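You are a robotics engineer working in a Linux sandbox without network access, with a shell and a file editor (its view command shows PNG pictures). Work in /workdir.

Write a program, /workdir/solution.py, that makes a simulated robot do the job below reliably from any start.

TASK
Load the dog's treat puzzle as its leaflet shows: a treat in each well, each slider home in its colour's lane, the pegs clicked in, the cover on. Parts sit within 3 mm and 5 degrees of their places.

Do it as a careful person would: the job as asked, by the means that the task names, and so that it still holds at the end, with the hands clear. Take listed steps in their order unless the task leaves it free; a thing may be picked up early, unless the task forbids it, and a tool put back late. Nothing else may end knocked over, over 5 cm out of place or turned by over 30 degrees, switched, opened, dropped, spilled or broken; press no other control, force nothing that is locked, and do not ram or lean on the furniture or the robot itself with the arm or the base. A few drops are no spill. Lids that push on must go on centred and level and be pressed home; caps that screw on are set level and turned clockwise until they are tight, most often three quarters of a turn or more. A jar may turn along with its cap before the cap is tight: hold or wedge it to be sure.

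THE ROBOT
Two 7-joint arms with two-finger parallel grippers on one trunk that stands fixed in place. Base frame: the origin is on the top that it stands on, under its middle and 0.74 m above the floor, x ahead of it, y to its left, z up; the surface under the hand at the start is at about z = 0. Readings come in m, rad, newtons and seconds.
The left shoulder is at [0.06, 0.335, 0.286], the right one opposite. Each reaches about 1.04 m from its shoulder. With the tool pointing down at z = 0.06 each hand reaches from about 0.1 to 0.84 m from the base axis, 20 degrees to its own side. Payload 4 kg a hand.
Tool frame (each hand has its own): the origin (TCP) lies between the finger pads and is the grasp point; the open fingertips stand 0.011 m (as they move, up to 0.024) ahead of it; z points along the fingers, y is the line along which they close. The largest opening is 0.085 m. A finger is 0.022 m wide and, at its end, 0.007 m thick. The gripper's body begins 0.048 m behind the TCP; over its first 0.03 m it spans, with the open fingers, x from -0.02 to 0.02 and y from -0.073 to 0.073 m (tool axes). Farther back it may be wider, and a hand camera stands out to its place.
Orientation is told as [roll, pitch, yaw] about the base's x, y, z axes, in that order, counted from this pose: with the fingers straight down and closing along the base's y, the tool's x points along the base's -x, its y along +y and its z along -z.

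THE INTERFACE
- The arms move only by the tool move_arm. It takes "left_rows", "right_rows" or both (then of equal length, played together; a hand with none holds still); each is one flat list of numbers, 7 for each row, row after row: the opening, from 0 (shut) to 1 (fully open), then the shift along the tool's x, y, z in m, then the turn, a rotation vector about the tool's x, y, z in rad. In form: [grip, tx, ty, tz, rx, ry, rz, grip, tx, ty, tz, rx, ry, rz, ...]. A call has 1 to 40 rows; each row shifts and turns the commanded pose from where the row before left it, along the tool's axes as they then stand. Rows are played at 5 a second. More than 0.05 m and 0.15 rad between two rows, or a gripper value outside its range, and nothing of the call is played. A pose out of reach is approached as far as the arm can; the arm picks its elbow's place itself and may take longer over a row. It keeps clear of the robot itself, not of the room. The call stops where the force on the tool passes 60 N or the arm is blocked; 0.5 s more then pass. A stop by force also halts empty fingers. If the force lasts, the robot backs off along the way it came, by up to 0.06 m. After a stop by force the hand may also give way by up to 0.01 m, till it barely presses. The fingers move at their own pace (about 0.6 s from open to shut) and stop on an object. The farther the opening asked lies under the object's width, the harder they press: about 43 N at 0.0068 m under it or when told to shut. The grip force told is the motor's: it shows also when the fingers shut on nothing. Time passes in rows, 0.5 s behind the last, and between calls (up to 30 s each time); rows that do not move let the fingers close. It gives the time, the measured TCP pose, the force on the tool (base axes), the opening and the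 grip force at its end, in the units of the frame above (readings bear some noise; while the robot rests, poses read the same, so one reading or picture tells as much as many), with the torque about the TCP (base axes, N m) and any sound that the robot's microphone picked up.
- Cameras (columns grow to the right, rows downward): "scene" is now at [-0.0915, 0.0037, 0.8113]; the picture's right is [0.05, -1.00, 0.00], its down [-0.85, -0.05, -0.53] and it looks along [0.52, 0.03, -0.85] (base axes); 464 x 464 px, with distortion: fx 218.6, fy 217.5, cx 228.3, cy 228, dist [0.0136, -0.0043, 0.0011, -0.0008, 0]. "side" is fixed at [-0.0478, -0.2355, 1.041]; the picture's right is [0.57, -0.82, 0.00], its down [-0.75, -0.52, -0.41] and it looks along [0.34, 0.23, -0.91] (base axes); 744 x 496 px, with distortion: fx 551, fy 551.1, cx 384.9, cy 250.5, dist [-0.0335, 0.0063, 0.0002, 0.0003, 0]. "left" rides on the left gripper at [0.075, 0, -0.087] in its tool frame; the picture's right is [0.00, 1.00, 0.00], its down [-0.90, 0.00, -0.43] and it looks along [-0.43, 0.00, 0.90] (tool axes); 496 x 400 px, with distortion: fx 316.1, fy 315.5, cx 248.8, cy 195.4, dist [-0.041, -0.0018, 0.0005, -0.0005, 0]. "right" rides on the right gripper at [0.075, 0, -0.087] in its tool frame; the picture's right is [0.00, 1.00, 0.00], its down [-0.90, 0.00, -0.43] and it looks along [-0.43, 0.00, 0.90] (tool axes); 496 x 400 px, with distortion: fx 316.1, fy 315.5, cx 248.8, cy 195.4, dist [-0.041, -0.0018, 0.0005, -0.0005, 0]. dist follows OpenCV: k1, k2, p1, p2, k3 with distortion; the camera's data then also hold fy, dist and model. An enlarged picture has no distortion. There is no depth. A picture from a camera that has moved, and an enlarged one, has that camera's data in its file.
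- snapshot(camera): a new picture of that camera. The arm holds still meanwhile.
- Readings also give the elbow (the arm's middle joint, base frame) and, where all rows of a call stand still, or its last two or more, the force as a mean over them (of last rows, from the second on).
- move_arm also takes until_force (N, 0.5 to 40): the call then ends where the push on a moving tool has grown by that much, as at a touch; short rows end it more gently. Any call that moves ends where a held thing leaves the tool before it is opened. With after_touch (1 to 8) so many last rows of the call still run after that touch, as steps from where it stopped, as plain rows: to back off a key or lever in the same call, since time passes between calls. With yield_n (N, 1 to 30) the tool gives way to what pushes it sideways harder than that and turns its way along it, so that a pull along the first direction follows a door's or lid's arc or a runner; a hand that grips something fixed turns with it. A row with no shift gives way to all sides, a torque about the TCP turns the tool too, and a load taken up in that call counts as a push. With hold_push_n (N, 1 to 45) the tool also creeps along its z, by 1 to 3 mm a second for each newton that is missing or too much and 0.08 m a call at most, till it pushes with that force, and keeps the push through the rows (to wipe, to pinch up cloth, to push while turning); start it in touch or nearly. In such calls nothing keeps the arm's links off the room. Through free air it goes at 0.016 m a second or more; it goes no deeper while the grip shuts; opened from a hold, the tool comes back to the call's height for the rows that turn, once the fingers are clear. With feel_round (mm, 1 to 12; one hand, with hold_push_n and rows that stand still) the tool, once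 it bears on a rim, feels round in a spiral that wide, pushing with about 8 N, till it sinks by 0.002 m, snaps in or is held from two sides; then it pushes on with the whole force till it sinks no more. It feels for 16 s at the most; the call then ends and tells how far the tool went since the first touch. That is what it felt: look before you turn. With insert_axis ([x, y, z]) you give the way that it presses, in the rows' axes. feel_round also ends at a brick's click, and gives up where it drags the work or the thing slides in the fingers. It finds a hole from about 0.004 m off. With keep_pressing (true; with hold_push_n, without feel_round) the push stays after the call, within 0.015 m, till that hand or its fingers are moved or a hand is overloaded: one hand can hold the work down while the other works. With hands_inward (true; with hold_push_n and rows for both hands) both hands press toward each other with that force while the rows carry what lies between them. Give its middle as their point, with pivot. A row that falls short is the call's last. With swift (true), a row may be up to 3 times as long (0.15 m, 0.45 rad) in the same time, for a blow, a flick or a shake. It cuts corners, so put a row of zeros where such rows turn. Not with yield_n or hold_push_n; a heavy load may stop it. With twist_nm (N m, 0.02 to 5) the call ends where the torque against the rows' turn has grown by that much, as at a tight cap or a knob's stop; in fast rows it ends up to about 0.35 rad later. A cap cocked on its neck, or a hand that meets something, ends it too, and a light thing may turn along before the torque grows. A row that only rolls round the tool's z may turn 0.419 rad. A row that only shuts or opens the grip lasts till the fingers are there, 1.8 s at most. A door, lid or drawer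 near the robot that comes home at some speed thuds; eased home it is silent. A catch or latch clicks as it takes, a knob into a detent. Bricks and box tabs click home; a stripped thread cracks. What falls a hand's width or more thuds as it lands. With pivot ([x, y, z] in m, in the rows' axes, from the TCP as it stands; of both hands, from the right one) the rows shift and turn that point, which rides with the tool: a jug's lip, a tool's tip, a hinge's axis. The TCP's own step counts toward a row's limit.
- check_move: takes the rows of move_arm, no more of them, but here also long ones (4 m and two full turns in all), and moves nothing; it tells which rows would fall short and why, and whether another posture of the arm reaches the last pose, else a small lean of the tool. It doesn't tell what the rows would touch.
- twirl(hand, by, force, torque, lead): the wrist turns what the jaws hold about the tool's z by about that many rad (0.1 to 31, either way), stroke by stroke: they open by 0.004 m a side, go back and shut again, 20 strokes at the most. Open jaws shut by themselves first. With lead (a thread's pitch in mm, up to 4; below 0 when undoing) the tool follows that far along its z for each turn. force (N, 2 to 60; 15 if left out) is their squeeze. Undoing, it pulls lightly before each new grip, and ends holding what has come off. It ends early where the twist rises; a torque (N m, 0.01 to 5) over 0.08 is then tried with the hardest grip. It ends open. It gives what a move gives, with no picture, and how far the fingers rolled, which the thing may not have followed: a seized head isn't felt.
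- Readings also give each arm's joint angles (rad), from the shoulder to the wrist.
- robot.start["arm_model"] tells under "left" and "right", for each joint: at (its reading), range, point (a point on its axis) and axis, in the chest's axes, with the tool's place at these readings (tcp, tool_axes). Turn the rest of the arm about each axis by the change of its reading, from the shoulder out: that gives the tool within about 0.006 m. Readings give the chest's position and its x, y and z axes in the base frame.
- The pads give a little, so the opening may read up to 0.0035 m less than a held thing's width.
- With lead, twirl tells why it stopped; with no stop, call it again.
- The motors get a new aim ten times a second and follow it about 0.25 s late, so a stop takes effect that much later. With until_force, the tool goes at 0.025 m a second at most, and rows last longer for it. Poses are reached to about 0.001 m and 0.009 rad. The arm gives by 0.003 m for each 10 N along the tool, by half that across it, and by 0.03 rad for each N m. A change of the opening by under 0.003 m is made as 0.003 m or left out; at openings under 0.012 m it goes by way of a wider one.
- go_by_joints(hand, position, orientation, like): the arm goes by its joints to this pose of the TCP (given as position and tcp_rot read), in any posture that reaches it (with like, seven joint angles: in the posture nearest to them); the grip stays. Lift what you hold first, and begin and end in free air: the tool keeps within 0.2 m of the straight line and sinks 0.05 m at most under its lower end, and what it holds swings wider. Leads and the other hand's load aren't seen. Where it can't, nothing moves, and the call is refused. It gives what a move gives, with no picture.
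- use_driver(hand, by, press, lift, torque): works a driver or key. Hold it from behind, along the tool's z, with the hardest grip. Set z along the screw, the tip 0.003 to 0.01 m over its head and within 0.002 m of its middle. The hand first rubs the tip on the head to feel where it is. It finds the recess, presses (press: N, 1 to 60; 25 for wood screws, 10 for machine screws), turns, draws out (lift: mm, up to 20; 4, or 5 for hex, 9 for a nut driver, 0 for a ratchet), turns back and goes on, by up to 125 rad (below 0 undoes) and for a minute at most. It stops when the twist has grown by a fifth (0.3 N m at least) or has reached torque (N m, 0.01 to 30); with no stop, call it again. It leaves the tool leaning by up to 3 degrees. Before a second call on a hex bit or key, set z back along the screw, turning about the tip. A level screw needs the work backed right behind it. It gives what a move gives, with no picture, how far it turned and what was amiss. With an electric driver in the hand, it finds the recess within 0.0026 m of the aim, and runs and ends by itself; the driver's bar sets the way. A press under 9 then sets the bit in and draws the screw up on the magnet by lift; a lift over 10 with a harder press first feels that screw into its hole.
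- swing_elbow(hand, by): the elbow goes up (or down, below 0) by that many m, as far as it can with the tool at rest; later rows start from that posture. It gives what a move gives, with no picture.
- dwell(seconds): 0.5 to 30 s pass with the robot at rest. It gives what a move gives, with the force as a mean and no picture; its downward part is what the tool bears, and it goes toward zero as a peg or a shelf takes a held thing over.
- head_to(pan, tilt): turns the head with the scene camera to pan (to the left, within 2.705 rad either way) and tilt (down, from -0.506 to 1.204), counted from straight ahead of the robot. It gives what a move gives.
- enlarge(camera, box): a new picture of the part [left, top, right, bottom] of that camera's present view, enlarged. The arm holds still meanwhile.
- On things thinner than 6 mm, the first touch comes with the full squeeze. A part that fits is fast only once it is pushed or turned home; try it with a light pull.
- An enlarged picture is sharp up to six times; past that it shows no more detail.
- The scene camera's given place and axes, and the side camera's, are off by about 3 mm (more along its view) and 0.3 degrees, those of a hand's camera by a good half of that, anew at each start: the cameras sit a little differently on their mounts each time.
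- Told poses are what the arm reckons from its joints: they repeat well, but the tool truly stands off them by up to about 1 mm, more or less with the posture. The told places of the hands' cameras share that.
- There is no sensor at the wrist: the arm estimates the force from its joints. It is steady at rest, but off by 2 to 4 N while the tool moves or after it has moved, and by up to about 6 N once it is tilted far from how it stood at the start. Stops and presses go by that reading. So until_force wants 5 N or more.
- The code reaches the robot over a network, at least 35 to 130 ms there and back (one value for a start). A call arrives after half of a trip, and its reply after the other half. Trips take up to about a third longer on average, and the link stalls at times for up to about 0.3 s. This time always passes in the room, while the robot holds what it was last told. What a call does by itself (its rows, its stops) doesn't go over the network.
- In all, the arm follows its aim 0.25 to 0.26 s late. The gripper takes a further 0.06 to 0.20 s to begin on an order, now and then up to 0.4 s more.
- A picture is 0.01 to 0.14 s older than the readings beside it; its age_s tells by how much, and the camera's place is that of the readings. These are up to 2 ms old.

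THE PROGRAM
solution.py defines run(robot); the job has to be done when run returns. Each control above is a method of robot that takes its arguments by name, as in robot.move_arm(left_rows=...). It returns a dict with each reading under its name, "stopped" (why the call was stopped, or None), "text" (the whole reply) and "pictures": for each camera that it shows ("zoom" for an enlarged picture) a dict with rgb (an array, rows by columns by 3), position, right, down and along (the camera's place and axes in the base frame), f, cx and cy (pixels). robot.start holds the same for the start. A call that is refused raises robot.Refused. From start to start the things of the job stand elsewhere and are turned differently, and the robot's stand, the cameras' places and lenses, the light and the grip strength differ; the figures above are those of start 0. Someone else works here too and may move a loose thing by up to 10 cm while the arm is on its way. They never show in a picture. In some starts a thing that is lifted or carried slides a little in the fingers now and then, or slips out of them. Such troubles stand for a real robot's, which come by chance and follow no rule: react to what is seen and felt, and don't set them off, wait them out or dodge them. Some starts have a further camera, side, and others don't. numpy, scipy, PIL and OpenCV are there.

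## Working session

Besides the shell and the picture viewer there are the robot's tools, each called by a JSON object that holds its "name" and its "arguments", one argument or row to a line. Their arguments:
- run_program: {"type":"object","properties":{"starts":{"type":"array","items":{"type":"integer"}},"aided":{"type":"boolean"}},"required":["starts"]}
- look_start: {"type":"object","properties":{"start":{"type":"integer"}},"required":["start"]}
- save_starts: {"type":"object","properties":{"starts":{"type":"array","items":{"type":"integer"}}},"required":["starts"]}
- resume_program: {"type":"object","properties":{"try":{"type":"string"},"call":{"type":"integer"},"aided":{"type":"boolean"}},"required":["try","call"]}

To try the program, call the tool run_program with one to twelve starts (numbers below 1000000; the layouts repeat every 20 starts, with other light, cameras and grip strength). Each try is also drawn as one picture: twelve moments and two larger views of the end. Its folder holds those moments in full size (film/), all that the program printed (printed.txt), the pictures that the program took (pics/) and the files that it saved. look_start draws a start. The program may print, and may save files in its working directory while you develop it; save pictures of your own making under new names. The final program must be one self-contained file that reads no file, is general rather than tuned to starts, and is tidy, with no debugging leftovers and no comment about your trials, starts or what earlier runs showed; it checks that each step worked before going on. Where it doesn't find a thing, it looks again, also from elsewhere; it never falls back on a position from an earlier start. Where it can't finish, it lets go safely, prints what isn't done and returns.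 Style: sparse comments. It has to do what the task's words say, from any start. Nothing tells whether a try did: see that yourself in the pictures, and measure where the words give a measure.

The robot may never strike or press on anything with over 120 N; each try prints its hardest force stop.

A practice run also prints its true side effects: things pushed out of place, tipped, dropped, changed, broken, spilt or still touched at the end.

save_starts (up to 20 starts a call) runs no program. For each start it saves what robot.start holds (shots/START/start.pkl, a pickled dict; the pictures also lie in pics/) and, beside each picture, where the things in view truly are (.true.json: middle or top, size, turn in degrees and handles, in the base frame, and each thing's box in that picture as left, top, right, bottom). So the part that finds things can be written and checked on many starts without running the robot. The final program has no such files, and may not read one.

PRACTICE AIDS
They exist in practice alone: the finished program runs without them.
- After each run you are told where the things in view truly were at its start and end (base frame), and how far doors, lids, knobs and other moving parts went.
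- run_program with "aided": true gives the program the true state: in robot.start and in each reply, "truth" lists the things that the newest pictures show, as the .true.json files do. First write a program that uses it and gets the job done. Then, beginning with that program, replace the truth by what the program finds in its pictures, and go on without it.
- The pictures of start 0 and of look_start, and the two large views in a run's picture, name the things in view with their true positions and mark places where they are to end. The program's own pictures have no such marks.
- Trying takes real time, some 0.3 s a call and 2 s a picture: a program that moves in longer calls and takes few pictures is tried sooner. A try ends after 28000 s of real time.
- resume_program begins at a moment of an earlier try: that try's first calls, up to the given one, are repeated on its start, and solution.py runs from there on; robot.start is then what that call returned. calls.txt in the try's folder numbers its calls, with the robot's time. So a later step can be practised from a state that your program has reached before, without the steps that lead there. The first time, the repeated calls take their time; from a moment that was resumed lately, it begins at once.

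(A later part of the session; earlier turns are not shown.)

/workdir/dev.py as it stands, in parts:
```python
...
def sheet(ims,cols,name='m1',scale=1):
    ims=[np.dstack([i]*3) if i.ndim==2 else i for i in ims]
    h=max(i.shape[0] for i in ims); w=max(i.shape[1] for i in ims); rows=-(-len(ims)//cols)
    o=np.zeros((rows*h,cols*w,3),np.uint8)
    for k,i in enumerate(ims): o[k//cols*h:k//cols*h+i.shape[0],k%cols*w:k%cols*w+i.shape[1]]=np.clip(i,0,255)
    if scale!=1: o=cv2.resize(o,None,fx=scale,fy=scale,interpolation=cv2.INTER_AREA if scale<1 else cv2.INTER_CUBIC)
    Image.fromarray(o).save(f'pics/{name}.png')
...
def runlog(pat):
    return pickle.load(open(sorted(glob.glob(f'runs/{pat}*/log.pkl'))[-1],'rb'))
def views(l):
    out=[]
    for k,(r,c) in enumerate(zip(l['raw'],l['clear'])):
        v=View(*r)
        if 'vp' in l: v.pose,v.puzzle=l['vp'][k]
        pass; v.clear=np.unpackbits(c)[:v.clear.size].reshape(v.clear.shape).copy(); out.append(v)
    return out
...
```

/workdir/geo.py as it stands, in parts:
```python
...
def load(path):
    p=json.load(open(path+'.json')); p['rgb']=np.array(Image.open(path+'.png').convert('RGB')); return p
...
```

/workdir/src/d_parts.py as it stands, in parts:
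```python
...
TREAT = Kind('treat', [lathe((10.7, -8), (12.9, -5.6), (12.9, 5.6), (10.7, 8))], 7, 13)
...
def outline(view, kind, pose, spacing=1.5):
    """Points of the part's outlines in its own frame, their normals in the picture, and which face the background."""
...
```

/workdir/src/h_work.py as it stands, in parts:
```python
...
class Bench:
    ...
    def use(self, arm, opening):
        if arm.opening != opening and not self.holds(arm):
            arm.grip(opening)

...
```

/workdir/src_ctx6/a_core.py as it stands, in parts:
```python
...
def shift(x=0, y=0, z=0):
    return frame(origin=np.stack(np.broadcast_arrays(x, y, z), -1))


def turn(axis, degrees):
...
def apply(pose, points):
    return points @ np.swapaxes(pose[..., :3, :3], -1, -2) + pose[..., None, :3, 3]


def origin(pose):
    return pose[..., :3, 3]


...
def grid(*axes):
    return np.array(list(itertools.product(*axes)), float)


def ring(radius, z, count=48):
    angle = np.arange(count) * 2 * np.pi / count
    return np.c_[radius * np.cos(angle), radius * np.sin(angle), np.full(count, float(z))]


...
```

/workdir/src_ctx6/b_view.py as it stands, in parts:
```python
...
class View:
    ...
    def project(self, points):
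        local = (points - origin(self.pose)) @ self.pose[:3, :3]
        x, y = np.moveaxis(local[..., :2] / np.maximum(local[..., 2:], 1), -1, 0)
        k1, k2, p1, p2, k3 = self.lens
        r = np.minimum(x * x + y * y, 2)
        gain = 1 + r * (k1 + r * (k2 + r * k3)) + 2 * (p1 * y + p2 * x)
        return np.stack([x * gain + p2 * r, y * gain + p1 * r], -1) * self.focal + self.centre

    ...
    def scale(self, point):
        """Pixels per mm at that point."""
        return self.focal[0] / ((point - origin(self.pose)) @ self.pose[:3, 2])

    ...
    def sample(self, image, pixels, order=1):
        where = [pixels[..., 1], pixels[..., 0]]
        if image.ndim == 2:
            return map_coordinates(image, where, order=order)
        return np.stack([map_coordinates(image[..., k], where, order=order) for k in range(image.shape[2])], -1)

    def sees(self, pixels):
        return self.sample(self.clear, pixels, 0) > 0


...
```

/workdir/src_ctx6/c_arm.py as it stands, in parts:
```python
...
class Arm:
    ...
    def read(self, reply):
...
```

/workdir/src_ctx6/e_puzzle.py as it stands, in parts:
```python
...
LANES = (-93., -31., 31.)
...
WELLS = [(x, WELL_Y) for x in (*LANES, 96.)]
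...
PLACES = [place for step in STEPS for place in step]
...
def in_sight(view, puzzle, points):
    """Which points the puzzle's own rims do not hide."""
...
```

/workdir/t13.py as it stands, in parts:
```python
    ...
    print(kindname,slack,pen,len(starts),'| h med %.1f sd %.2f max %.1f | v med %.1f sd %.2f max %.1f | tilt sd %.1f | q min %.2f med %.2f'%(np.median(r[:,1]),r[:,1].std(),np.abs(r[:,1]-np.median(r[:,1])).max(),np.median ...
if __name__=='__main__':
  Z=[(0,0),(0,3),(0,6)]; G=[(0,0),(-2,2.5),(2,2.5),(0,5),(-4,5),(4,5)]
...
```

```bash
cd /workdir; export OMP_NUM_THREADS=1; cat src/b_view.py; cat > t40.py <<'E'
from dev import *
cases=[('020_start94',3,(0.3,-3.8)),('019_start60',1,(0.8,-3)),('019_start61',3,(-1.5,-3)),('021_start88',3,(0.8,-3)),('021_start94',4,(-1.7,-2.9)),('019_start74',4,(-3,-.5))]
ims=[]
for run,k,d in cases:
    l=[l for l in runlog(run) if l['line'].startswith(f'inplace a treat in well {k}')][-1]
    print(l['line'])
    P=l['state']['puzzle']; h=PLACES[k-1].home
    for v in views(l):
        c=v.project(apply(P,h[None]+[0,0,8]))[0]; s=v.scale(apply(P,h[None])[0]); R=int(26*s); f=300/(2*R)
        M=np.array([[f,0,150-f*c[0]],[0,f,150-f*c[1]]])
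        im=cv2.warpAffine(np.clip(v.rgb*1.3,0,255).astype(np.uint8),M,(300,300),flags=cv2.INTER_CUBIC)
        def dots(pts,col):
            for u in v.project(pts): cv2.circle(im,tuple(np.round(M@[*u,1]).astype(int)),1,col,-1)
        dots(apply(P,ring(16.1,11,24)+h),(0,255,0)); dots(apply(l['pose'],ring(10.7,8,16)),(0,255,255)); dots(apply(P,ring(10.7,8,16)+h+[*d,0]),(255,0,255))
        ims.append(im)
sheet(ims,4,scale=1.3)
E
python3 t40.py
```

```text
# ---------------------------------------------------------------- pictures

class View:
    """A picture with its camera; mount corrects the camera's told place."""

    def __init__(self, picture, mount=np.eye(4), tool=None, width=0.):
        left, _, right = np.linalg.svd(np.array([picture['right'], picture['down'], picture['along']]).T)
        self.told = frame(left @ right, 1000 * np.array(picture['position']))
        self.pose = self.told @ mount
        self.focal = np.array([picture['f'], picture.get('fy', picture['f'])])
        self.centre = np.array([picture['cx'], picture['cy']])
        self.lens = np.array(picture.get('dist', np.zeros(5)), float)
        self.rgb = cv2.GaussianBlur(np.asarray(picture['rgb'], np.float32), (0, 0), 0.8)
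        red, green, blue = np.moveaxis(np.log(self.rgb + 4), -1, 0)
        self.redness, self.warmth = red - green, green - blue
        self.hue, self.saturation, _ = np.moveaxis(cv2.cvtColor(self.rgb / 255, cv2.COLOR_RGB2HSV), -1, 0)
        self.clear, self.puzzle = np.ones(self.rgb.shape[:2], np.uint8), None
        if tool is not None:
            for piece in finger_pieces(width):
                self.hide(apply(tool, piece))

    def project(self, points):
        local = (points - origin(self.pose)) @ self.pose[:3, :3]
        x, y = np.moveaxis(local[..., :2] / np.maximum(local[..., 2:], 1), -1, 0)
        k1, k2, p1, p2, k3 = self.lens
        r = np.minimum(x * x + y * y, 2)
        gain = 1 + r * (k1 + r * (k2 + r * k3)) + 2 * (p1 * y + p2 * x)
        return np.stack([x * gain + p2 * r, y * gain + p1 * r], -1) * self.focal + self.centre

    def rays(self, pixels):
        flat = cv2.undistortPoints((np.reshape(pixels, (-1, 1, 2)) - self.centre) / self.focal, np.eye(3), self.lens)
        rays = np.c_[flat[:, 0], np.ones(len(flat))] @ self.pose[:3, :3].T
        return rays / norm(rays, axis=1, keepdims=True)

    def locate(self, pixels, height):
        rays = self.rays(pixels)
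        return origin(self.pose) + rays * ((height - self.pose[2, 3]) / rays[:, 2:])

    def scale(self, point):
        """Pixels per mm at that point."""
        return self.focal[0] / ((point - origin(self.pose)) @ self.pose[:3, 2])

    def silhouette(self, *pieces):
        mask = np.zeros_like(self.clear)
        for piece in pieces:
            hull = cv2.convexHull(np.clip(16 * self.project(piece), -1e6, 1e6).astype(np.int32))
            cv2.fillConvexPoly(mask, hull, 1, shift=4)
        return mask

    def hide(self, piece):
        depth = (piece - origin(self.pose)) @ self.pose[:3, 2] - 30
        ahead, behind = depth > 0, depth <= 0
        if ahead.any():
            share = depth[ahead, None] / (depth[ahead, None] - depth[behind])
            cut = piece[ahead, None] + share[..., None] * (piece[behind] - piece[ahead, None])
            self.clear[self.silhouette(np.r_[piece[ahead], cut.reshape(-1, 3)]) > 0] = 0

    def sample(self, image, pixels, order=1):
        where = [pixels[..., 1], pixels[..., 0]]
        if image.ndim == 2:
            return map_coordinates(image, where, order=order)
        return np.stack([map_coordinates(image[..., k], where, order=order) for k in range(image.shape[2])], -1)

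    def sees(self, pixels):
        return self.sample(self.clear, pixels, 0) > 0


def finger_pieces(width):
    tip, pieces = fingertip(width), []
    for side in (-1, 1):
        inner = width / 2 - 1
        pad = grid((-12.5, 12.5), (inner, inner + 11), (tip + 1.5, tip - 40))
        back = grid((-13, 13), (inner + 5, inner + 16), (tip - 5, tip - 40))
        link = grid((-21, 21), (inner, inner + 34), (tip - 42, -62))
        pieces += [piece * [1, side, 1] for piece in (pad, back, np.r_[link, back[back[:, 2] < tip - 30]])]
    return pieces
inplace a treat in well 3 [ 1.  -1.5  0. ] 0.00 1.31
inplace a treat in well 1 [ 0.5 -1.   0. ] 0.00 1.21
inplace a treat in well 3 [-1.  -1.5  0. ] 0.00 1.33
inplace a treat in well 3 [-0.5 -1.   0. ] 0.00 1.18
inplace a treat in well 4 [-0.5 -1.5  0. ] 0.00 1.18
inplace a treat in well 4 [-1.5  0.5  0. ] 0.00 1.14
```

View /workdir/pics/m1.png

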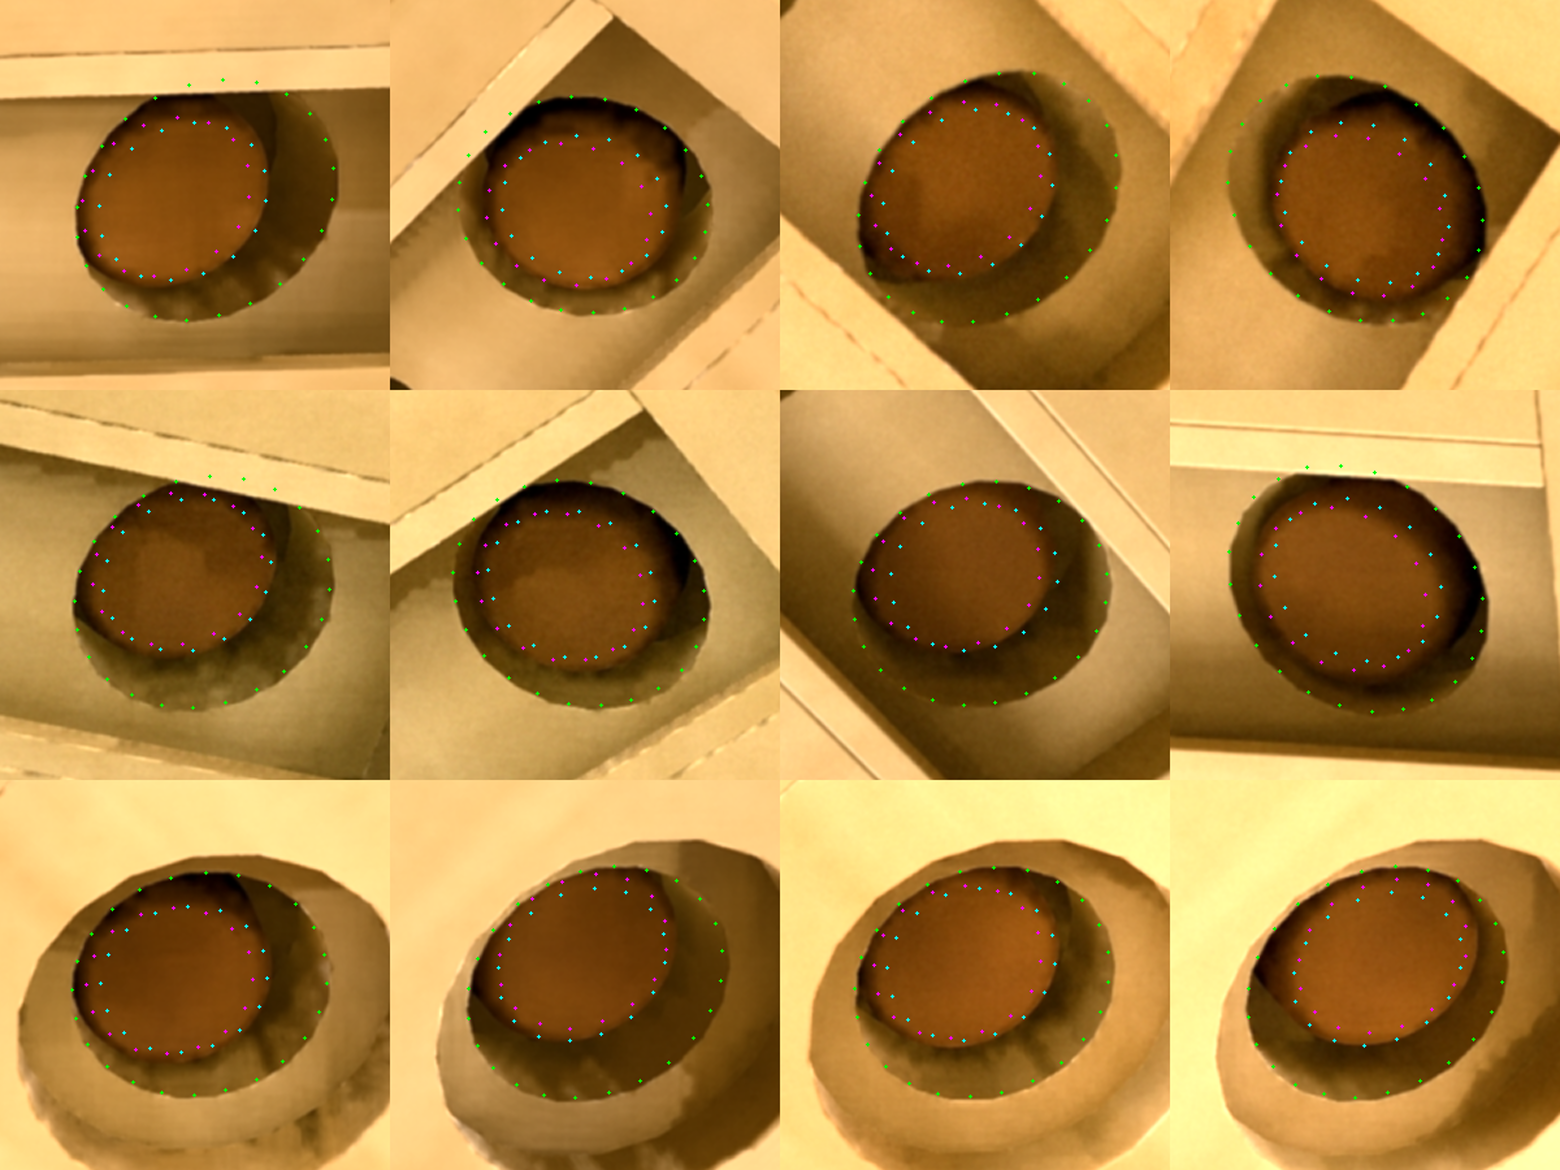

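```bash
cd /workdir; export OMP_NUM_THREADS=1; cat > t41.py <<'E'
from dev import *
from scipy.optimize import least_squares
data=[]
for f in sorted(sum((glob.glob(f'runs/{p}_start*/log.pkl') for p in ('017','018','019','020','021')),[])):
    L=pickle.load(open(f,'rb'))
    last=[l for l in L if l['truth']]
    if not last: continue
    pzs=[t for l in last for t in l['truth'] if t['name']=='treat puzzle']
    pz=pzs[-1]
    P0=np.array([*(1000*np.array(pz['centre'][:2])),pz['yaw']])
    def loc(p,t): return apply(inv(shift(p[0],p[1])@turn('z',p[2])),1000*np.array([t['centre']]))[0]
    T=last[-1]['truth']
    pegs=[t for t in T if t['name']=='locking peg' and abs(t['centre'][2]-0.036)<0.0015]
    sl=[t for t in T if t['name'].endswith('slider') and t['centre'][2]==0.041]
    def res(p):
        r=[*(p[:2]-P0[:2]),(p[2]-P0[2])]
        for t in pegs:
            q=loc(p,t); r+=[min((q[0]-x for x in LANES),key=abs),q[1]-0.5]
        for t in sl:
            q=loc(p,t); r+=[0.6*min((q[0]-x for x in LANES),key=abs)]
        return r
    p=least_squares(res,P0).x
    for l in L:
        if l['line'].startswith('inplace a treat in well') and l['truth']:
            k=int(l['line'].split()[5])-1; x,y=WELLS[k]
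            now=[t for t in l['truth'] if t['name']=='treat puzzle']
            if not now or now[0]['centre']!=pz['centre'] or now[0]['yaw']!=pz['yaw']: continue
            c=[loc(p,t) for t in l['truth'] if t['name']=='round dog treat' and norm(loc(p,t)[:2]-[x,y])<8 and t['centre'][2]==0.015]
            if c:
                e=np.array(l['line'].split('[')[1].split(']')[0].split(),float)
                data.append(dict(run=f.split('/')[1],k=k,true=c[0][:2]-[x,y],est=e[:2],raw=l['raw'],clear=l['clear'],vp=l['vp'],puzzle=l['state']['puzzle'],pegs=len(pegs)))
pickle.dump(data,open('/tmp/wells.pkl','wb'))
a=np.array([(*d['true'],*d['est']) for d in data]); print(len(a)); 
for j in (0,1): print('slope,offset est~true',np.polyfit(a[:,j],a[:,2+j],1),'sd',(a[:,j]-a[:,2+j]).std())
print(np.sort(norm(a[:,:2],axis=1))[-40:])
E
python3 t41.py; cat > t42.py <<'E'
from dev import *
D=pickle.load(open('/tmp/wells.pkl','rb'))
D=[d for d in D if norm(d['true'])>2.6][::5][:9]
ims=[]
for d in D:
    P=d['puzzle']; h=PLACES[d['k']].home
    v=views(d)[0]
    c=v.project(apply(P,h[None]+[0,0,8]))[0]; s=v.scale(apply(P,h[None])[0]); R=int(22*s); f=260/(2*R)
    M=np.array([[f,0,130-f*c[0]],[0,f,130-f*c[1]]])
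    for im in (np.clip(v.rgb*1.5,0,255),np.dstack([(v.redness-0.1)*300]*3),):
        im=cv2.warpAffine(np.clip(im,0,255).astype(np.uint8),M,(260,260),flags=cv2.INTER_CUBIC)
        pose=P@shift(*h+[*d['true'],0])
        for u in v.project(apply(pose,outline(v,TREAT,pose,4)[0])): cv2.circle(im,tuple(np.round(M@[*u,1]).astype(int)),1,(255,0,255),-1)
        ims.append(im)
sheet(ims,6)
E
python3 t42.py
```

```text
74
slope,offset est~true [ 0.74 -0.08] sd 0.5720748454629243
slope,offset est~true [0.6  0.22] sd 0.9558977121254603
[1.29 1.35 1.36 1.54 1.54 1.6  1.6  1.83 1.85 1.87 1.93 1.94 1.96 2.   2.01 2.18 2.18 2.19 2.23 2.3  2.37 2.58 2.75 2.85 3.02 3.08 3.09 3.11 3.12 3.35 3.35 3.46 3.7  3.77 4.1  4.1  4.1  4.69 4.73
 5.22]
```

View /workdir/pics/m1.png

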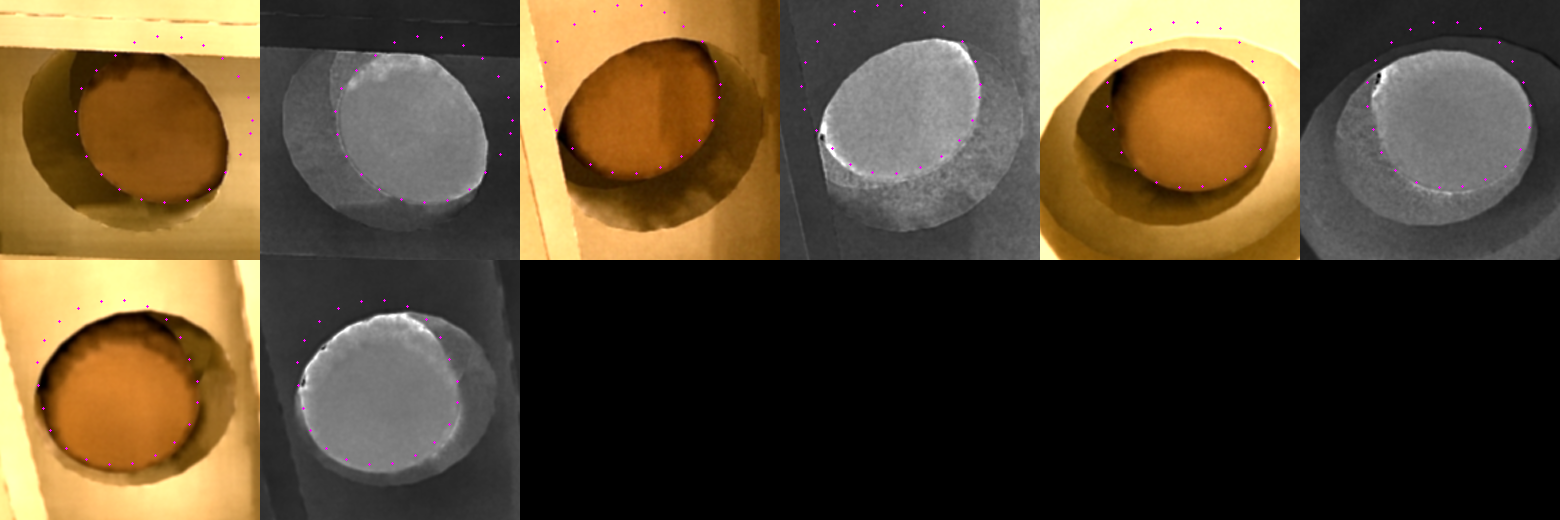

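```bash
cd /workdir; export OMP_NUM_THREADS=1; python3 - <<'E'
import re
s=open('t41.py').read()
s=s.replace("""            if not now or now[0]['centre']!=pz['centre'] or now[0]['yaw']!=pz['yaw']: continue
""","""            if not now: continue
            N=np.array([*(1000*np.array(now[0]['centre'][:2])),now[0]['yaw']])
            same=np.abs(N-p0).max()<0.7
            p=p0 if same else N
""").replace("p=least_squares(res,P0).x","p0=least_squares(res,P0).x").replace("pegs=len(pegs)","pegs=len(pegs)*same").replace("('017',","('015','016','017',")
open('t41.py','w').write(s)
E
python3 t41.py; python3 - <<'E'
import pickle,collections
D=pickle.load(open('/tmp/wells.pkl','rb')); print(collections.Counter(d['pegs'] for d in D), collections.Counter(d['run'][:3] for d in D))
import glob
for f in sorted(glob.glob('/workdir/runs/02[01]*/log.pkl'))[:4]:
    L=pickle.load(open(f,'rb'))
    print(f,[(l['line'][19:25],[ (t['centre'],t['yaw']) for t in l['truth'] if t['name']=='treat puzzle'],sum(t['name']=='round dog treat' and t['centre'][2]==0.015 for t in l['truth'])) for l in L if l['line'].startswith('inplace a treat')][:8])
E
```

```text
269
slope,offset est~true [ 0.67 -0.09] sd 0.6774569778469085
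slope,offset est~true [ 0.6  -0.01] sd 0.8772096570273962
[3.04 3.08 3.08 3.09 3.09 3.11 3.12 3.14 3.25 3.3  3.32 3.32 3.35 3.35 3.35 3.36 3.43 3.43 3.43 3.44 3.46 3.52 3.52 3.6  3.7  3.77 3.84 3.91 3.92 4.02 4.1  4.1  4.1  4.13 4.43 4.69 4.73 4.83 4.98
 5.22]
Counter({np.int64(0): 168, np.int64(3): 96, np.int64(1): 5}) Counter({'020': 66, '019': 62, '018': 55, '021': 34, '017': 19, '016': 17, '015': 16})
/workdir/runs/020_start81/log.pkl [('well 1', [([0.302, -0.048, 0.019], 33.0)], 1), ('well 1', [([0.302, -0.048, 0.019], 33.0)], 1), ('well 2', [([0.302, -0.048, 0.019], 33.0)], 2), ('well 2', [([0.302, -0.048, 0.019], 33.0)], 2), ('well 3', [([0.302, -0.048, 0.019], 33.0)], 3), ('well 3', [([0.302, -0.048, 0.019], 33.0)], 3), ('well 4', [([0.302, -0.048, 0.019], 33.0)], 4), ('well 4', [([0.302, -0.048, 0.019], 33.0)], 4)]
/workdir/runs/020_start82/log.pkl [('well 1', [([0.315, -0.15, 0.019], -90.0)], 1), ('well 1', [([0.316, -0.15, 0.019], -90.0)], 1), ('well 2', [([0.316, -0.15, 0.019], -90.0)], 2), ('well 2', [([0.315, -0.15, 0.019], -90.0)], 2), ('well 3', [([0.315, -0.15, 0.019], -90.0)], 3), ('well 3', [([0.315, -0.15, 0.019], -90.0)], 3), ('well 4', [([0.315, -0.15, 0.019], -90.0)], 4), ('well 4', [([0.316, -0.15, 0.019], -90.0)], 4)]
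/workdir/runs/020_start83/log.pkl [('well 1', [([0.318, 0.046, 0.019], 174.0)], 1), ('well 1', [([0.318, 0.046, 0.019], 174.0)], 1), ('well 2', [([0.318, 0.046, 0.019], 174.0)], 2), ('well 2', [([0.318, 0.046, 0.019], 174.0)], 2), ('well 3', [([0.318, 0.046, 0.019], 174.0)], 3), ('well 3', [([0.318, 0.046, 0.019], 174.0)], 3), ('well 4', [([0.318, 0.046, 0.019], 174.0)], 4), ('well 4', [([0.318, 0.046, 0.019], 174.0)], 4)]
/workdir/runs/020_start85/log.pkl [('well 2', [([0.309, -0.004, 0.019], 15.0)], 0), ('well 1', [([0.309, -0.004, 0.019], 15.0)], 0), ('well 3', [([0.309, -0.004, 0.019], 15.0)], 0), ('well 4', [([0.309, -0.004, 0.019], 15.0)], 0), ('well 3', [([0.309, -0.004, 0.019], 15.0)], 0), ('well 1', [([0.309, -0.004, 0.019], 15.0)], 0), ('well 2', [([0.309, -0.004, 0.019], 15.0)], 0), ('well 4', [([0.309, -0.004, 0.019], 15.0)], 0)]
```

```bash
cd /workdir; export OMP_NUM_THREADS=1; cat > t41.py <<'E'
from dev import *
import sys
data=[]
def yaw(P): return np.degrees(np.arctan2(P[1,0],P[0,0]))
for f in sorted(sum((glob.glob(f'runs/{p}_start*/log.pkl') for p in sys.argv[2:]),[])):
    L=pickle.load(open(f,'rb'))
    W=[l for l in L if l['line'].startswith('inplace a treat in well') and l['truth']]
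    if not W: continue
    span=[l for l in L if l['truth'] and l['call']<=W[-1]['call']]
    cs=np.array([t['centre'][:2] for l in span for t in l['truth'] if t['name']=='treat puzzle'])*1000
    ys=np.array([yaw(l['pose']) for l in span if l['tag']=='puzzle']); y0=ys[0]+np.median((ys-ys[0]+180)%360-180)
    if np.ptp(cs,axis=0).max()>1.1: print('moved',f); continue
    c=(cs.max(0)+cs.min(0))/2
    P=shift(*c)@turn('z',y0)
    for l in W:
        k=int(l['line'].split()[5])-1; x,y=WELLS[k]
        ts=[apply(inv(P),1000*np.array([t['centre']]))[0] for t in l['truth'] if t['name']=='round dog treat' and t['centre'][2]==0.015]
        ts=[t for t in ts if norm(t[:2]-[x,y])<8]
        if ts:
            e=np.array(l['line'].split('[')[1].split(']')[0].split(),float)
            data.append(dict(run=f.split('/')[1],k=k,true=ts[0][:2]-[x,y],est=e[:2],raw=l['raw'],clear=l['clear'],vp=l['vp'],puzzle=l['state']['puzzle']))
pickle.dump(data,open(sys.argv[1],'wb'))
a=np.array([(*d['true'],*d['est']) for d in data]); print(len(a)); 
for j in (0,1): print('slope,offset est~true',np.polyfit(a[:,j],a[:,2+j],1),'sd',(a[:,j]-a[:,2+j]).std())
print(np.sort(norm(a[:,:2],axis=1))[-40:])
E
python3 t41.py /tmp/wells.pkl 016 017 018 019 020 021
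cat > t43.py <<'E'
from dev import *
D=pickle.load(open('/tmp/wells.pkl','rb'))
# rectify each view on the plane of the treat's widest upper edge
G=np.arange(-22,22.1,0.25); X,Y=np.meshgrid(G,G,indexing='ij')
out=[]
for d in D:
    P=d['puzzle']; h=PLACES[d['k']].home; pts=np.dstack([X,Y,0*X+6]).reshape(-1,3)+h
    vs=[]
    for v in views(d):
        px=v.project(apply(P,pts)); ok=in_sight(v,P,pts)&v.sees(px)
        eye=apply(inv(P),origin(v.pose)[None])[0]-h
        vs.append((v.sample(v.rgb,px).reshape(*X.shape,3).astype(np.float16),ok.reshape(X.shape),eye,v.scale(apply(P,h[None])[0])))
    out.append((d['true'],d['est'],d['run'],d['k'],vs))
pickle.dump(out,open('/tmp/wells_r.pkl','wb'))
sl=[np.degrees(np.arctan2(norm(v[2][:2]),v[2][2])) for o in out for v in o[4]]; print(np.percentile(sl,[0,10,50,90,100]),np.percentile([v[3] for o in out for v in o[4]],[0,50,100]))
E
python3 t43.py
```

```text
253
slope,offset est~true [ 0.64 -0.06] sd 0.7026238971802687
slope,offset est~true [ 0.65 -0.07] sd 0.7703322556832506
[2.9  2.92 2.94 3.03 3.05 3.15 3.16 3.16 3.17 3.17 3.18 3.19 3.3  3.33 3.42 3.43 3.45 3.46 3.52 3.64 3.7  3.7  3.72 3.73 3.78 3.78 3.78 3.8  3.8  3.82 3.96 3.98 4.06 4.1  4.33 4.46 4.52 4.63 4.69
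 4.96]
[15.76 25.31 28.5  30.52 35.94] [4.06 4.44 4.56]
```

```bash
cd /workdir; export OMP_NUM_THREADS=1; cat > t44.py <<'E'
from dev import *
import matplotlib; matplotlib.use('Agg'); import matplotlib.pyplot as plt
O=pickle.load(open('/tmp/wells_r.pkl','rb'))
R=np.arange(6,18.1,0.25); A=np.arange(0,360,5)
acc={}
for true,est,run,k,vs in O:
    for im,ok,eye,sc in vs:
        im=np.log(im.astype(np.float32)+4)
        az=np.degrees(np.arctan2(eye[1],eye[0]))
        x=true[0]+R[None]*np.cos(np.radians(A+az))[:,None]; y=true[1]+R[None]*np.sin(np.radians(A+az))[:,None]
        w=[(x+22)*4,(y+22)*4]
        m=map_coordinates(ok.astype(np.uint8),w,order=0)>0
        for n,f in (('logR',im[...,0]),('red',im[...,0]-im[...,1]),('warm',im[...,1]-im[...,2])):
            v=map_coordinates(f,w,order=1); v=v-np.median(v[:,0]); acc.setdefault(n,[]).append(np.where(m,v,np.nan))
fig,ax=plt.subplots(1,3,figsize=(16,6))
for a,(n,v) in zip(ax,acc.items()):
    v=np.array(v)
    for lo,hi in ((0,30),(30,60),(60,90),(90,120),(120,150),(150,181)):
        s=(np.minimum(A,360-A)>=lo)&(np.minimum(A,360-A)<hi)
        a.plot(R,np.nanmedian(v[:,s].reshape(-1,len(R)),0),label=f'{lo}-{hi} from the eye side')
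    a.set_title(n); a.grid(); a.legend()
plt.tight_layout(); plt.savefig('pics/m1.png',dpi=80)
E
python3 t44.py 2>&1 | tail -3
```

```text
    import matplotlib; matplotlib.use('Agg'); import matplotlib.pyplot as plt
    ^^^^^^^^^^^^^^^^^
ModuleNotFoundError: No module named 'matplotlib'
```

View /workdir/pics/m1.png

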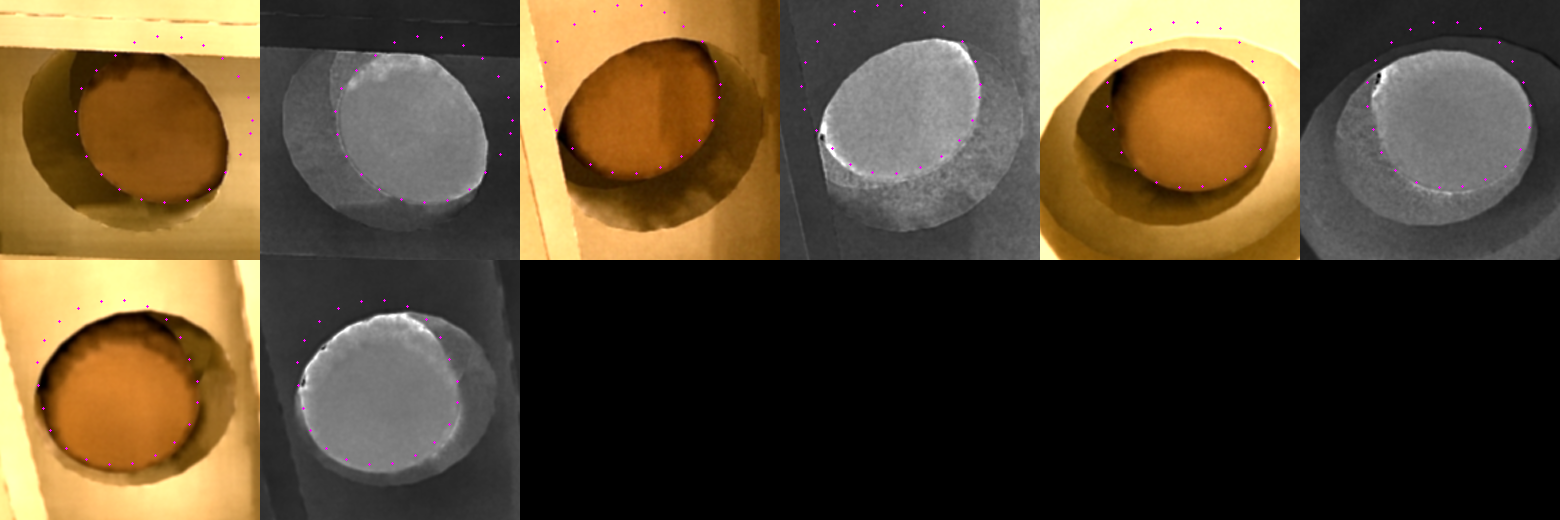

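```bash
cd /workdir; export OMP_NUM_THREADS=1; python3 - <<'E'
s=open('t44.py').read()
s=s.replace("import matplotlib; matplotlib.use('Agg'); import matplotlib.pyplot as plt\n","").replace("R=np.arange(6,18.1,0.25)","R=np.r_[6,8:17.1:0.5]")
s=s[:s.index('fig,ax')]+'''
print('      ',*[f'{r:5.1f}' for r in R])
for n,v in acc.items():
    v=np.array(v); print(n)
    for lo,hi in ((0,45),(45,90),(90,135),(135,181)):
        s=(np.minimum(A,360-A)>=lo)&(np.minimum(A,360-A)<hi)
        print(f'{lo:3}-{hi:3}',*[f'{x:5.2f}' for x in np.nanmedian(v[:,s].reshape(-1,len(R)),0)])
'''
open('t44.py','w').write(s)
E
python3 t44.py 2>&1 | tail -17
```

```text
         6.0   8.0   8.5   9.0   9.5  10.0  10.5  11.0  11.5  12.0  12.5  13.0  13.5  14.0  14.5  15.0  15.5  16.0  16.5  17.0
logR
  0- 45 -0.02 -0.05 -0.07 -0.09 -0.13 -0.20 -0.31 -0.44 -0.59 -0.75 -0.90 -1.08 -1.28 -1.54 -1.83 -2.22 -2.43 -2.56 -2.42 -2.29
 45- 90 -0.01 -0.04 -0.05 -0.06 -0.09 -0.13 -0.21 -0.33 -0.49 -0.65 -0.82 -0.96 -1.03 -1.03 -0.98 -0.92 -0.85 -0.81 -0.76 -0.73
 90-135  0.00 -0.02 -0.03 -0.03 -0.04 -0.05 -0.08 -0.13 -0.23 -0.38 -0.54 -0.65 -0.68 -0.65 -0.58 -0.49 -0.41 -0.35 -0.30 -0.28
135-181  0.02  0.01 -0.00 -0.01 -0.01 -0.02 -0.03 -0.05 -0.08 -0.15 -0.27 -0.49 -0.66 -0.70 -0.66 -0.59 -0.51 -0.45 -0.41 -0.37
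red
  0- 45  0.00  0.01  0.01  0.01  0.02  0.03  0.04  0.06  0.08  0.11  0.14  0.17  0.19  0.18  0.16  0.10 -0.06 -0.12 -0.13 -0.08
 45- 90  0.00  0.01  0.01  0.01  0.01  0.02  0.03  0.04  0.07  0.09  0.11  0.10  0.05 -0.04 -0.07 -0.08 -0.09 -0.10 -0.10 -0.10
 90-135 -0.00  0.00  0.00  0.01  0.01  0.01  0.01  0.02  0.03  0.04  0.03 -0.02 -0.07 -0.10 -0.12 -0.13 -0.14 -0.14 -0.15 -0.15
135-181 -0.00 -0.00 -0.00  0.00  0.00  0.00  0.00  0.00  0.01  0.01  0.01 -0.00 -0.03 -0.06 -0.08 -0.09 -0.10 -0.11 -0.12 -0.13
warm
  0- 45  0.03  0.08  0.09  0.10  0.13  0.16  0.19  0.20  0.18  0.10 -0.05 -0.24 -0.53 -0.85 -1.11 -1.31 -1.40 -1.39 -1.45 -1.39
 45- 90  0.01  0.06  0.07  0.09  0.10  0.12  0.15  0.18  0.18  0.13  0.03 -0.07 -0.12 -0.07  0.01  0.05  0.07  0.08  0.11  0.13
 90-135 -0.00  0.03  0.04  0.05  0.06  0.07  0.09  0.11  0.14  0.17  0.18  0.19  0.22  0.24  0.23  0.18  0.13  0.07  0.04  0.03
135-181 -0.03 -0.00  0.01  0.02  0.03  0.04  0.04  0.05  0.07  0.09  0.09  0.12  0.19  0.22  0.22  0.20  0.16  0.13  0.10  0.09
```

```bash
cd /workdir; export OMP_NUM_THREADS=1; cat > t45.py <<'E'
from dev import *
O=pickle.load(open('/tmp/wells_r.pkl','rb'))
C=grid(range(-11,12),range(-11,12))/2; C=C[norm(C,axis=1)<5.6]
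A=np.radians(np.arange(0,360,7.5)); U=np.c_[np.cos(A),np.sin(A)]
RS=(11,11.5,12,12.5,13,13.5,14,14.5)
S=[]
for true,est,run,k,vs in O:
    one=[]
    for im,ok,eye,sc in vs:
        im=np.log(im.astype(np.float32)+4)
        p=(C[:,None,None]+U[None,:,None]*np.array(RS)[:,None]+22)*4; w=[p[...,0],p[...,1]]
        one.append((map_coordinates(im[...,0],w,order=1).astype(np.float16),map_coordinates(im[...,0]-im[...,1],w,order=1).astype(np.float16),map_coordinates(ok.astype(np.uint8),w,order=0)>0,U@eye[:2]/norm(eye[:2])))
    S.append(one)
T=np.array([o[0] for o in O])
def test(name,fn):
    E=[]
    for one in S:
        sc=sum(fn(*v) for v in one); E.append(C[sc.argmax()])
    E=np.array(E); e=E-T
    print(f'{name:40} slope {np.polyfit(T.ravel(),E.ravel(),1)[0]:.2f} mean {e.mean(0)} sd {e.std():.2f} p95 {np.percentile(norm(e,axis=1),95):.2f} max {norm(e,axis=1).max():.1f} missed {np.sum((norm(T,axis=1)>2.9)&(norm(E,axis=1)<1.9))}',flush=True)
    return E
def mk(a,b,i,j,side,sat,mode='sum'):
    i,j=RS.index(i),RS.index(j)
    def fn(L,Rd,ok,cs):
        d=a*(L[...,i].astype(np.float32)-L[...,j])+b*(Rd[...,i].astype(np.float32)-Rd[...,j])
        m=ok[...,i]&ok[...,j]&(cs<side)
        t=(np.tanh(d/sat)*m).sum(1)
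        return t/(m.sum(1)+4) if mode=='mean' else t
    return fn
if __name__=='__main__':
    for a,b,sat in ((0,1,0.1),(1,0,0.4),(1,4,0.6),(1,8,1.)):
        for i,j in ((12,13.5),(12.5,13.5),(12.5,14),(12,14)):
            for side in (1.1,0.3):
                test(f'{a,b,sat,i,j,side}',mk(a,b,i,j,side,sat,'mean'))
E
python3 t45.py
```

```text
(0, 1, 0.1, 12, 13.5, 1.1)               slope 0.75 mean [0.02 0.1 ] sd 0.75 p95 1.65 max 4.5 missed 2
(0, 1, 0.1, 12, 13.5, 0.3)               slope 0.90 mean [-0.04  0.17] sd 0.66 p95 1.65 max 3.0 missed 0
(0, 1, 0.1, 12.5, 13.5, 1.1)             slope 0.84 mean [ 0.03 -0.  ] sd 0.61 p95 1.41 max 3.4 missed 0
(0, 1, 0.1, 12.5, 13.5, 0.3)             slope 0.93 mean [0.  0.1] sd 0.63 p95 1.52 max 2.2 missed 0
(0, 1, 0.1, 12.5, 14, 1.1)               slope 0.81 mean [-0.02 -0.03] sd 0.57 p95 1.38 max 2.0 missed 0
(0, 1, 0.1, 12.5, 14, 0.3)               slope 0.97 mean [-0.02  0.  ] sd 0.63 p95 1.57 max 2.2 missed 0
(0, 1, 0.1, 12, 14, 1.1)                 slope 0.73 mean [-0.05  0.  ] sd 0.60 p95 1.52 max 2.0 missed 0
(0, 1, 0.1, 12, 14, 0.3)                 slope 0.94 mean [-0.04  0.09] sd 0.64 p95 1.56 max 3.0 missed 0
(1, 0, 0.4, 12, 13.5, 1.1)               slope 0.89 mean [ 0.   -0.08] sd 0.61 p95 1.51 max 1.9 missed 0
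(1, 0, 0.4, 12, 13.5, 0.3)               slope 0.87 mean [ 0.01 -0.11] sd 0.59 p95 1.55 max 2.0 missed 0
(1, 0, 0.4, 12.5, 13.5, 1.1)             slope 0.98 mean [ 0.05 -0.11] sd 0.65 p95 1.60 max 2.6 missed 0
(1, 0, 0.4, 12.5, 13.5, 0.3)             slope 0.95 mean [ 0.04 -0.12] sd 0.63 p95 1.61 max 2.8 missed 0
(1, 0, 0.4, 12.5, 14, 1.1)               slope 1.09 mean [ 0.09 -0.17] sd 0.90 p95 2.28 max 3.4 missed 0
(1, 0, 0.4, 12.5, 14, 0.3)               slope 1.03 mean [ 0.09 -0.2 ] sd 0.86 p95 2.23 max 3.1 missed 1
(1, 0, 0.4, 12, 14, 1.1)                 slope 1.01 mean [ 0.04 -0.13] sd 0.73 p95 1.86 max 2.6 missed 0
(1, 0, 0.4, 12, 14, 0.3)                 slope 0.98 mean [ 0.06 -0.15] sd 0.72 p95 1.92 max 2.6 missed 0
(1, 4, 0.6, 12, 13.5, 1.1)               slope 0.81 mean [-0.01 -0.05] sd 0.55 p95 1.39 max 2.3 missed 0
(1, 4, 0.6, 12, 13.5, 0.3)               slope 0.88 mean [ 0.   -0.01] sd 0.53 p95 1.33 max 1.6 missed 0
(1, 4, 0.6, 12.5, 13.5, 1.1)             slope 0.87 mean [ 0.   -0.08] sd 0.50 p95 1.30 max 1.9 missed 0
(1, 4, 0.6, 12.5, 13.5, 0.3)             slope 0.91 mean [ 0.02 -0.04] sd 0.50 p95 1.29 max 1.6 missed 0
(1, 4, 0.6, 12.5, 14, 1.1)               slope 0.87 mean [ 0.02 -0.08] sd 0.50 p95 1.28 max 1.9 missed 0
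(1, 4, 0.6, 12.5, 14, 0.3)               slope 0.94 mean [ 0.02 -0.07] sd 0.51 p95 1.31 max 2.0 missed 0
(1, 4, 0.6, 12, 14, 1.1)                 slope 0.80 mean [-0.01 -0.05] sd 0.53 p95 1.32 max 1.9 missed 1
(1, 4, 0.6, 12, 14, 0.3)                 slope 0.89 mean [ 0.01 -0.07] sd 0.52 p95 1.35 max 2.0 missed 0
(1, 8, 1.0, 12, 13.5, 1.1)               slope 0.78 mean [-0.01 -0.02] sd 0.57 p95 1.46 max 3.1 missed 2
(1, 8, 1.0, 12, 13.5, 0.3)               slope 0.89 mean [-0.01  0.02] sd 0.54 p95 1.33 max 1.9 missed 0
(1, 8, 1.0, 12.5, 13.5, 1.1)             slope 0.85 mean [ 0.   -0.02] sd 0.52 p95 1.28 max 2.1 missed 0
(1, 8, 1.0, 12.5, 13.5, 0.3)             slope 0.91 mean [0.01 0.  ] sd 0.52 p95 1.26 max 1.6 missed 0
(1, 8, 1.0, 12.5, 14, 1.1)               slope 0.86 mean [ 0.03 -0.06] sd 0.50 p95 1.31 max 1.9 missed 0
(1, 8, 1.0, 12.5, 14, 0.3)               slope 0.95 mean [ 0.03 -0.04] sd 0.52 p95 1.25 max 2.0 missed 0
(1, 8, 1.0, 12, 14, 1.1)                 slope 0.78 mean [-0.03 -0.05] sd 0.57 p95 1.43 max 2.1 missed 1
(1, 8, 1.0, 12, 14, 0.3)                 slope 0.92 mean [-0.02 -0.03] sd 0.52 p95 1.30 max 2.0 missed 0
```

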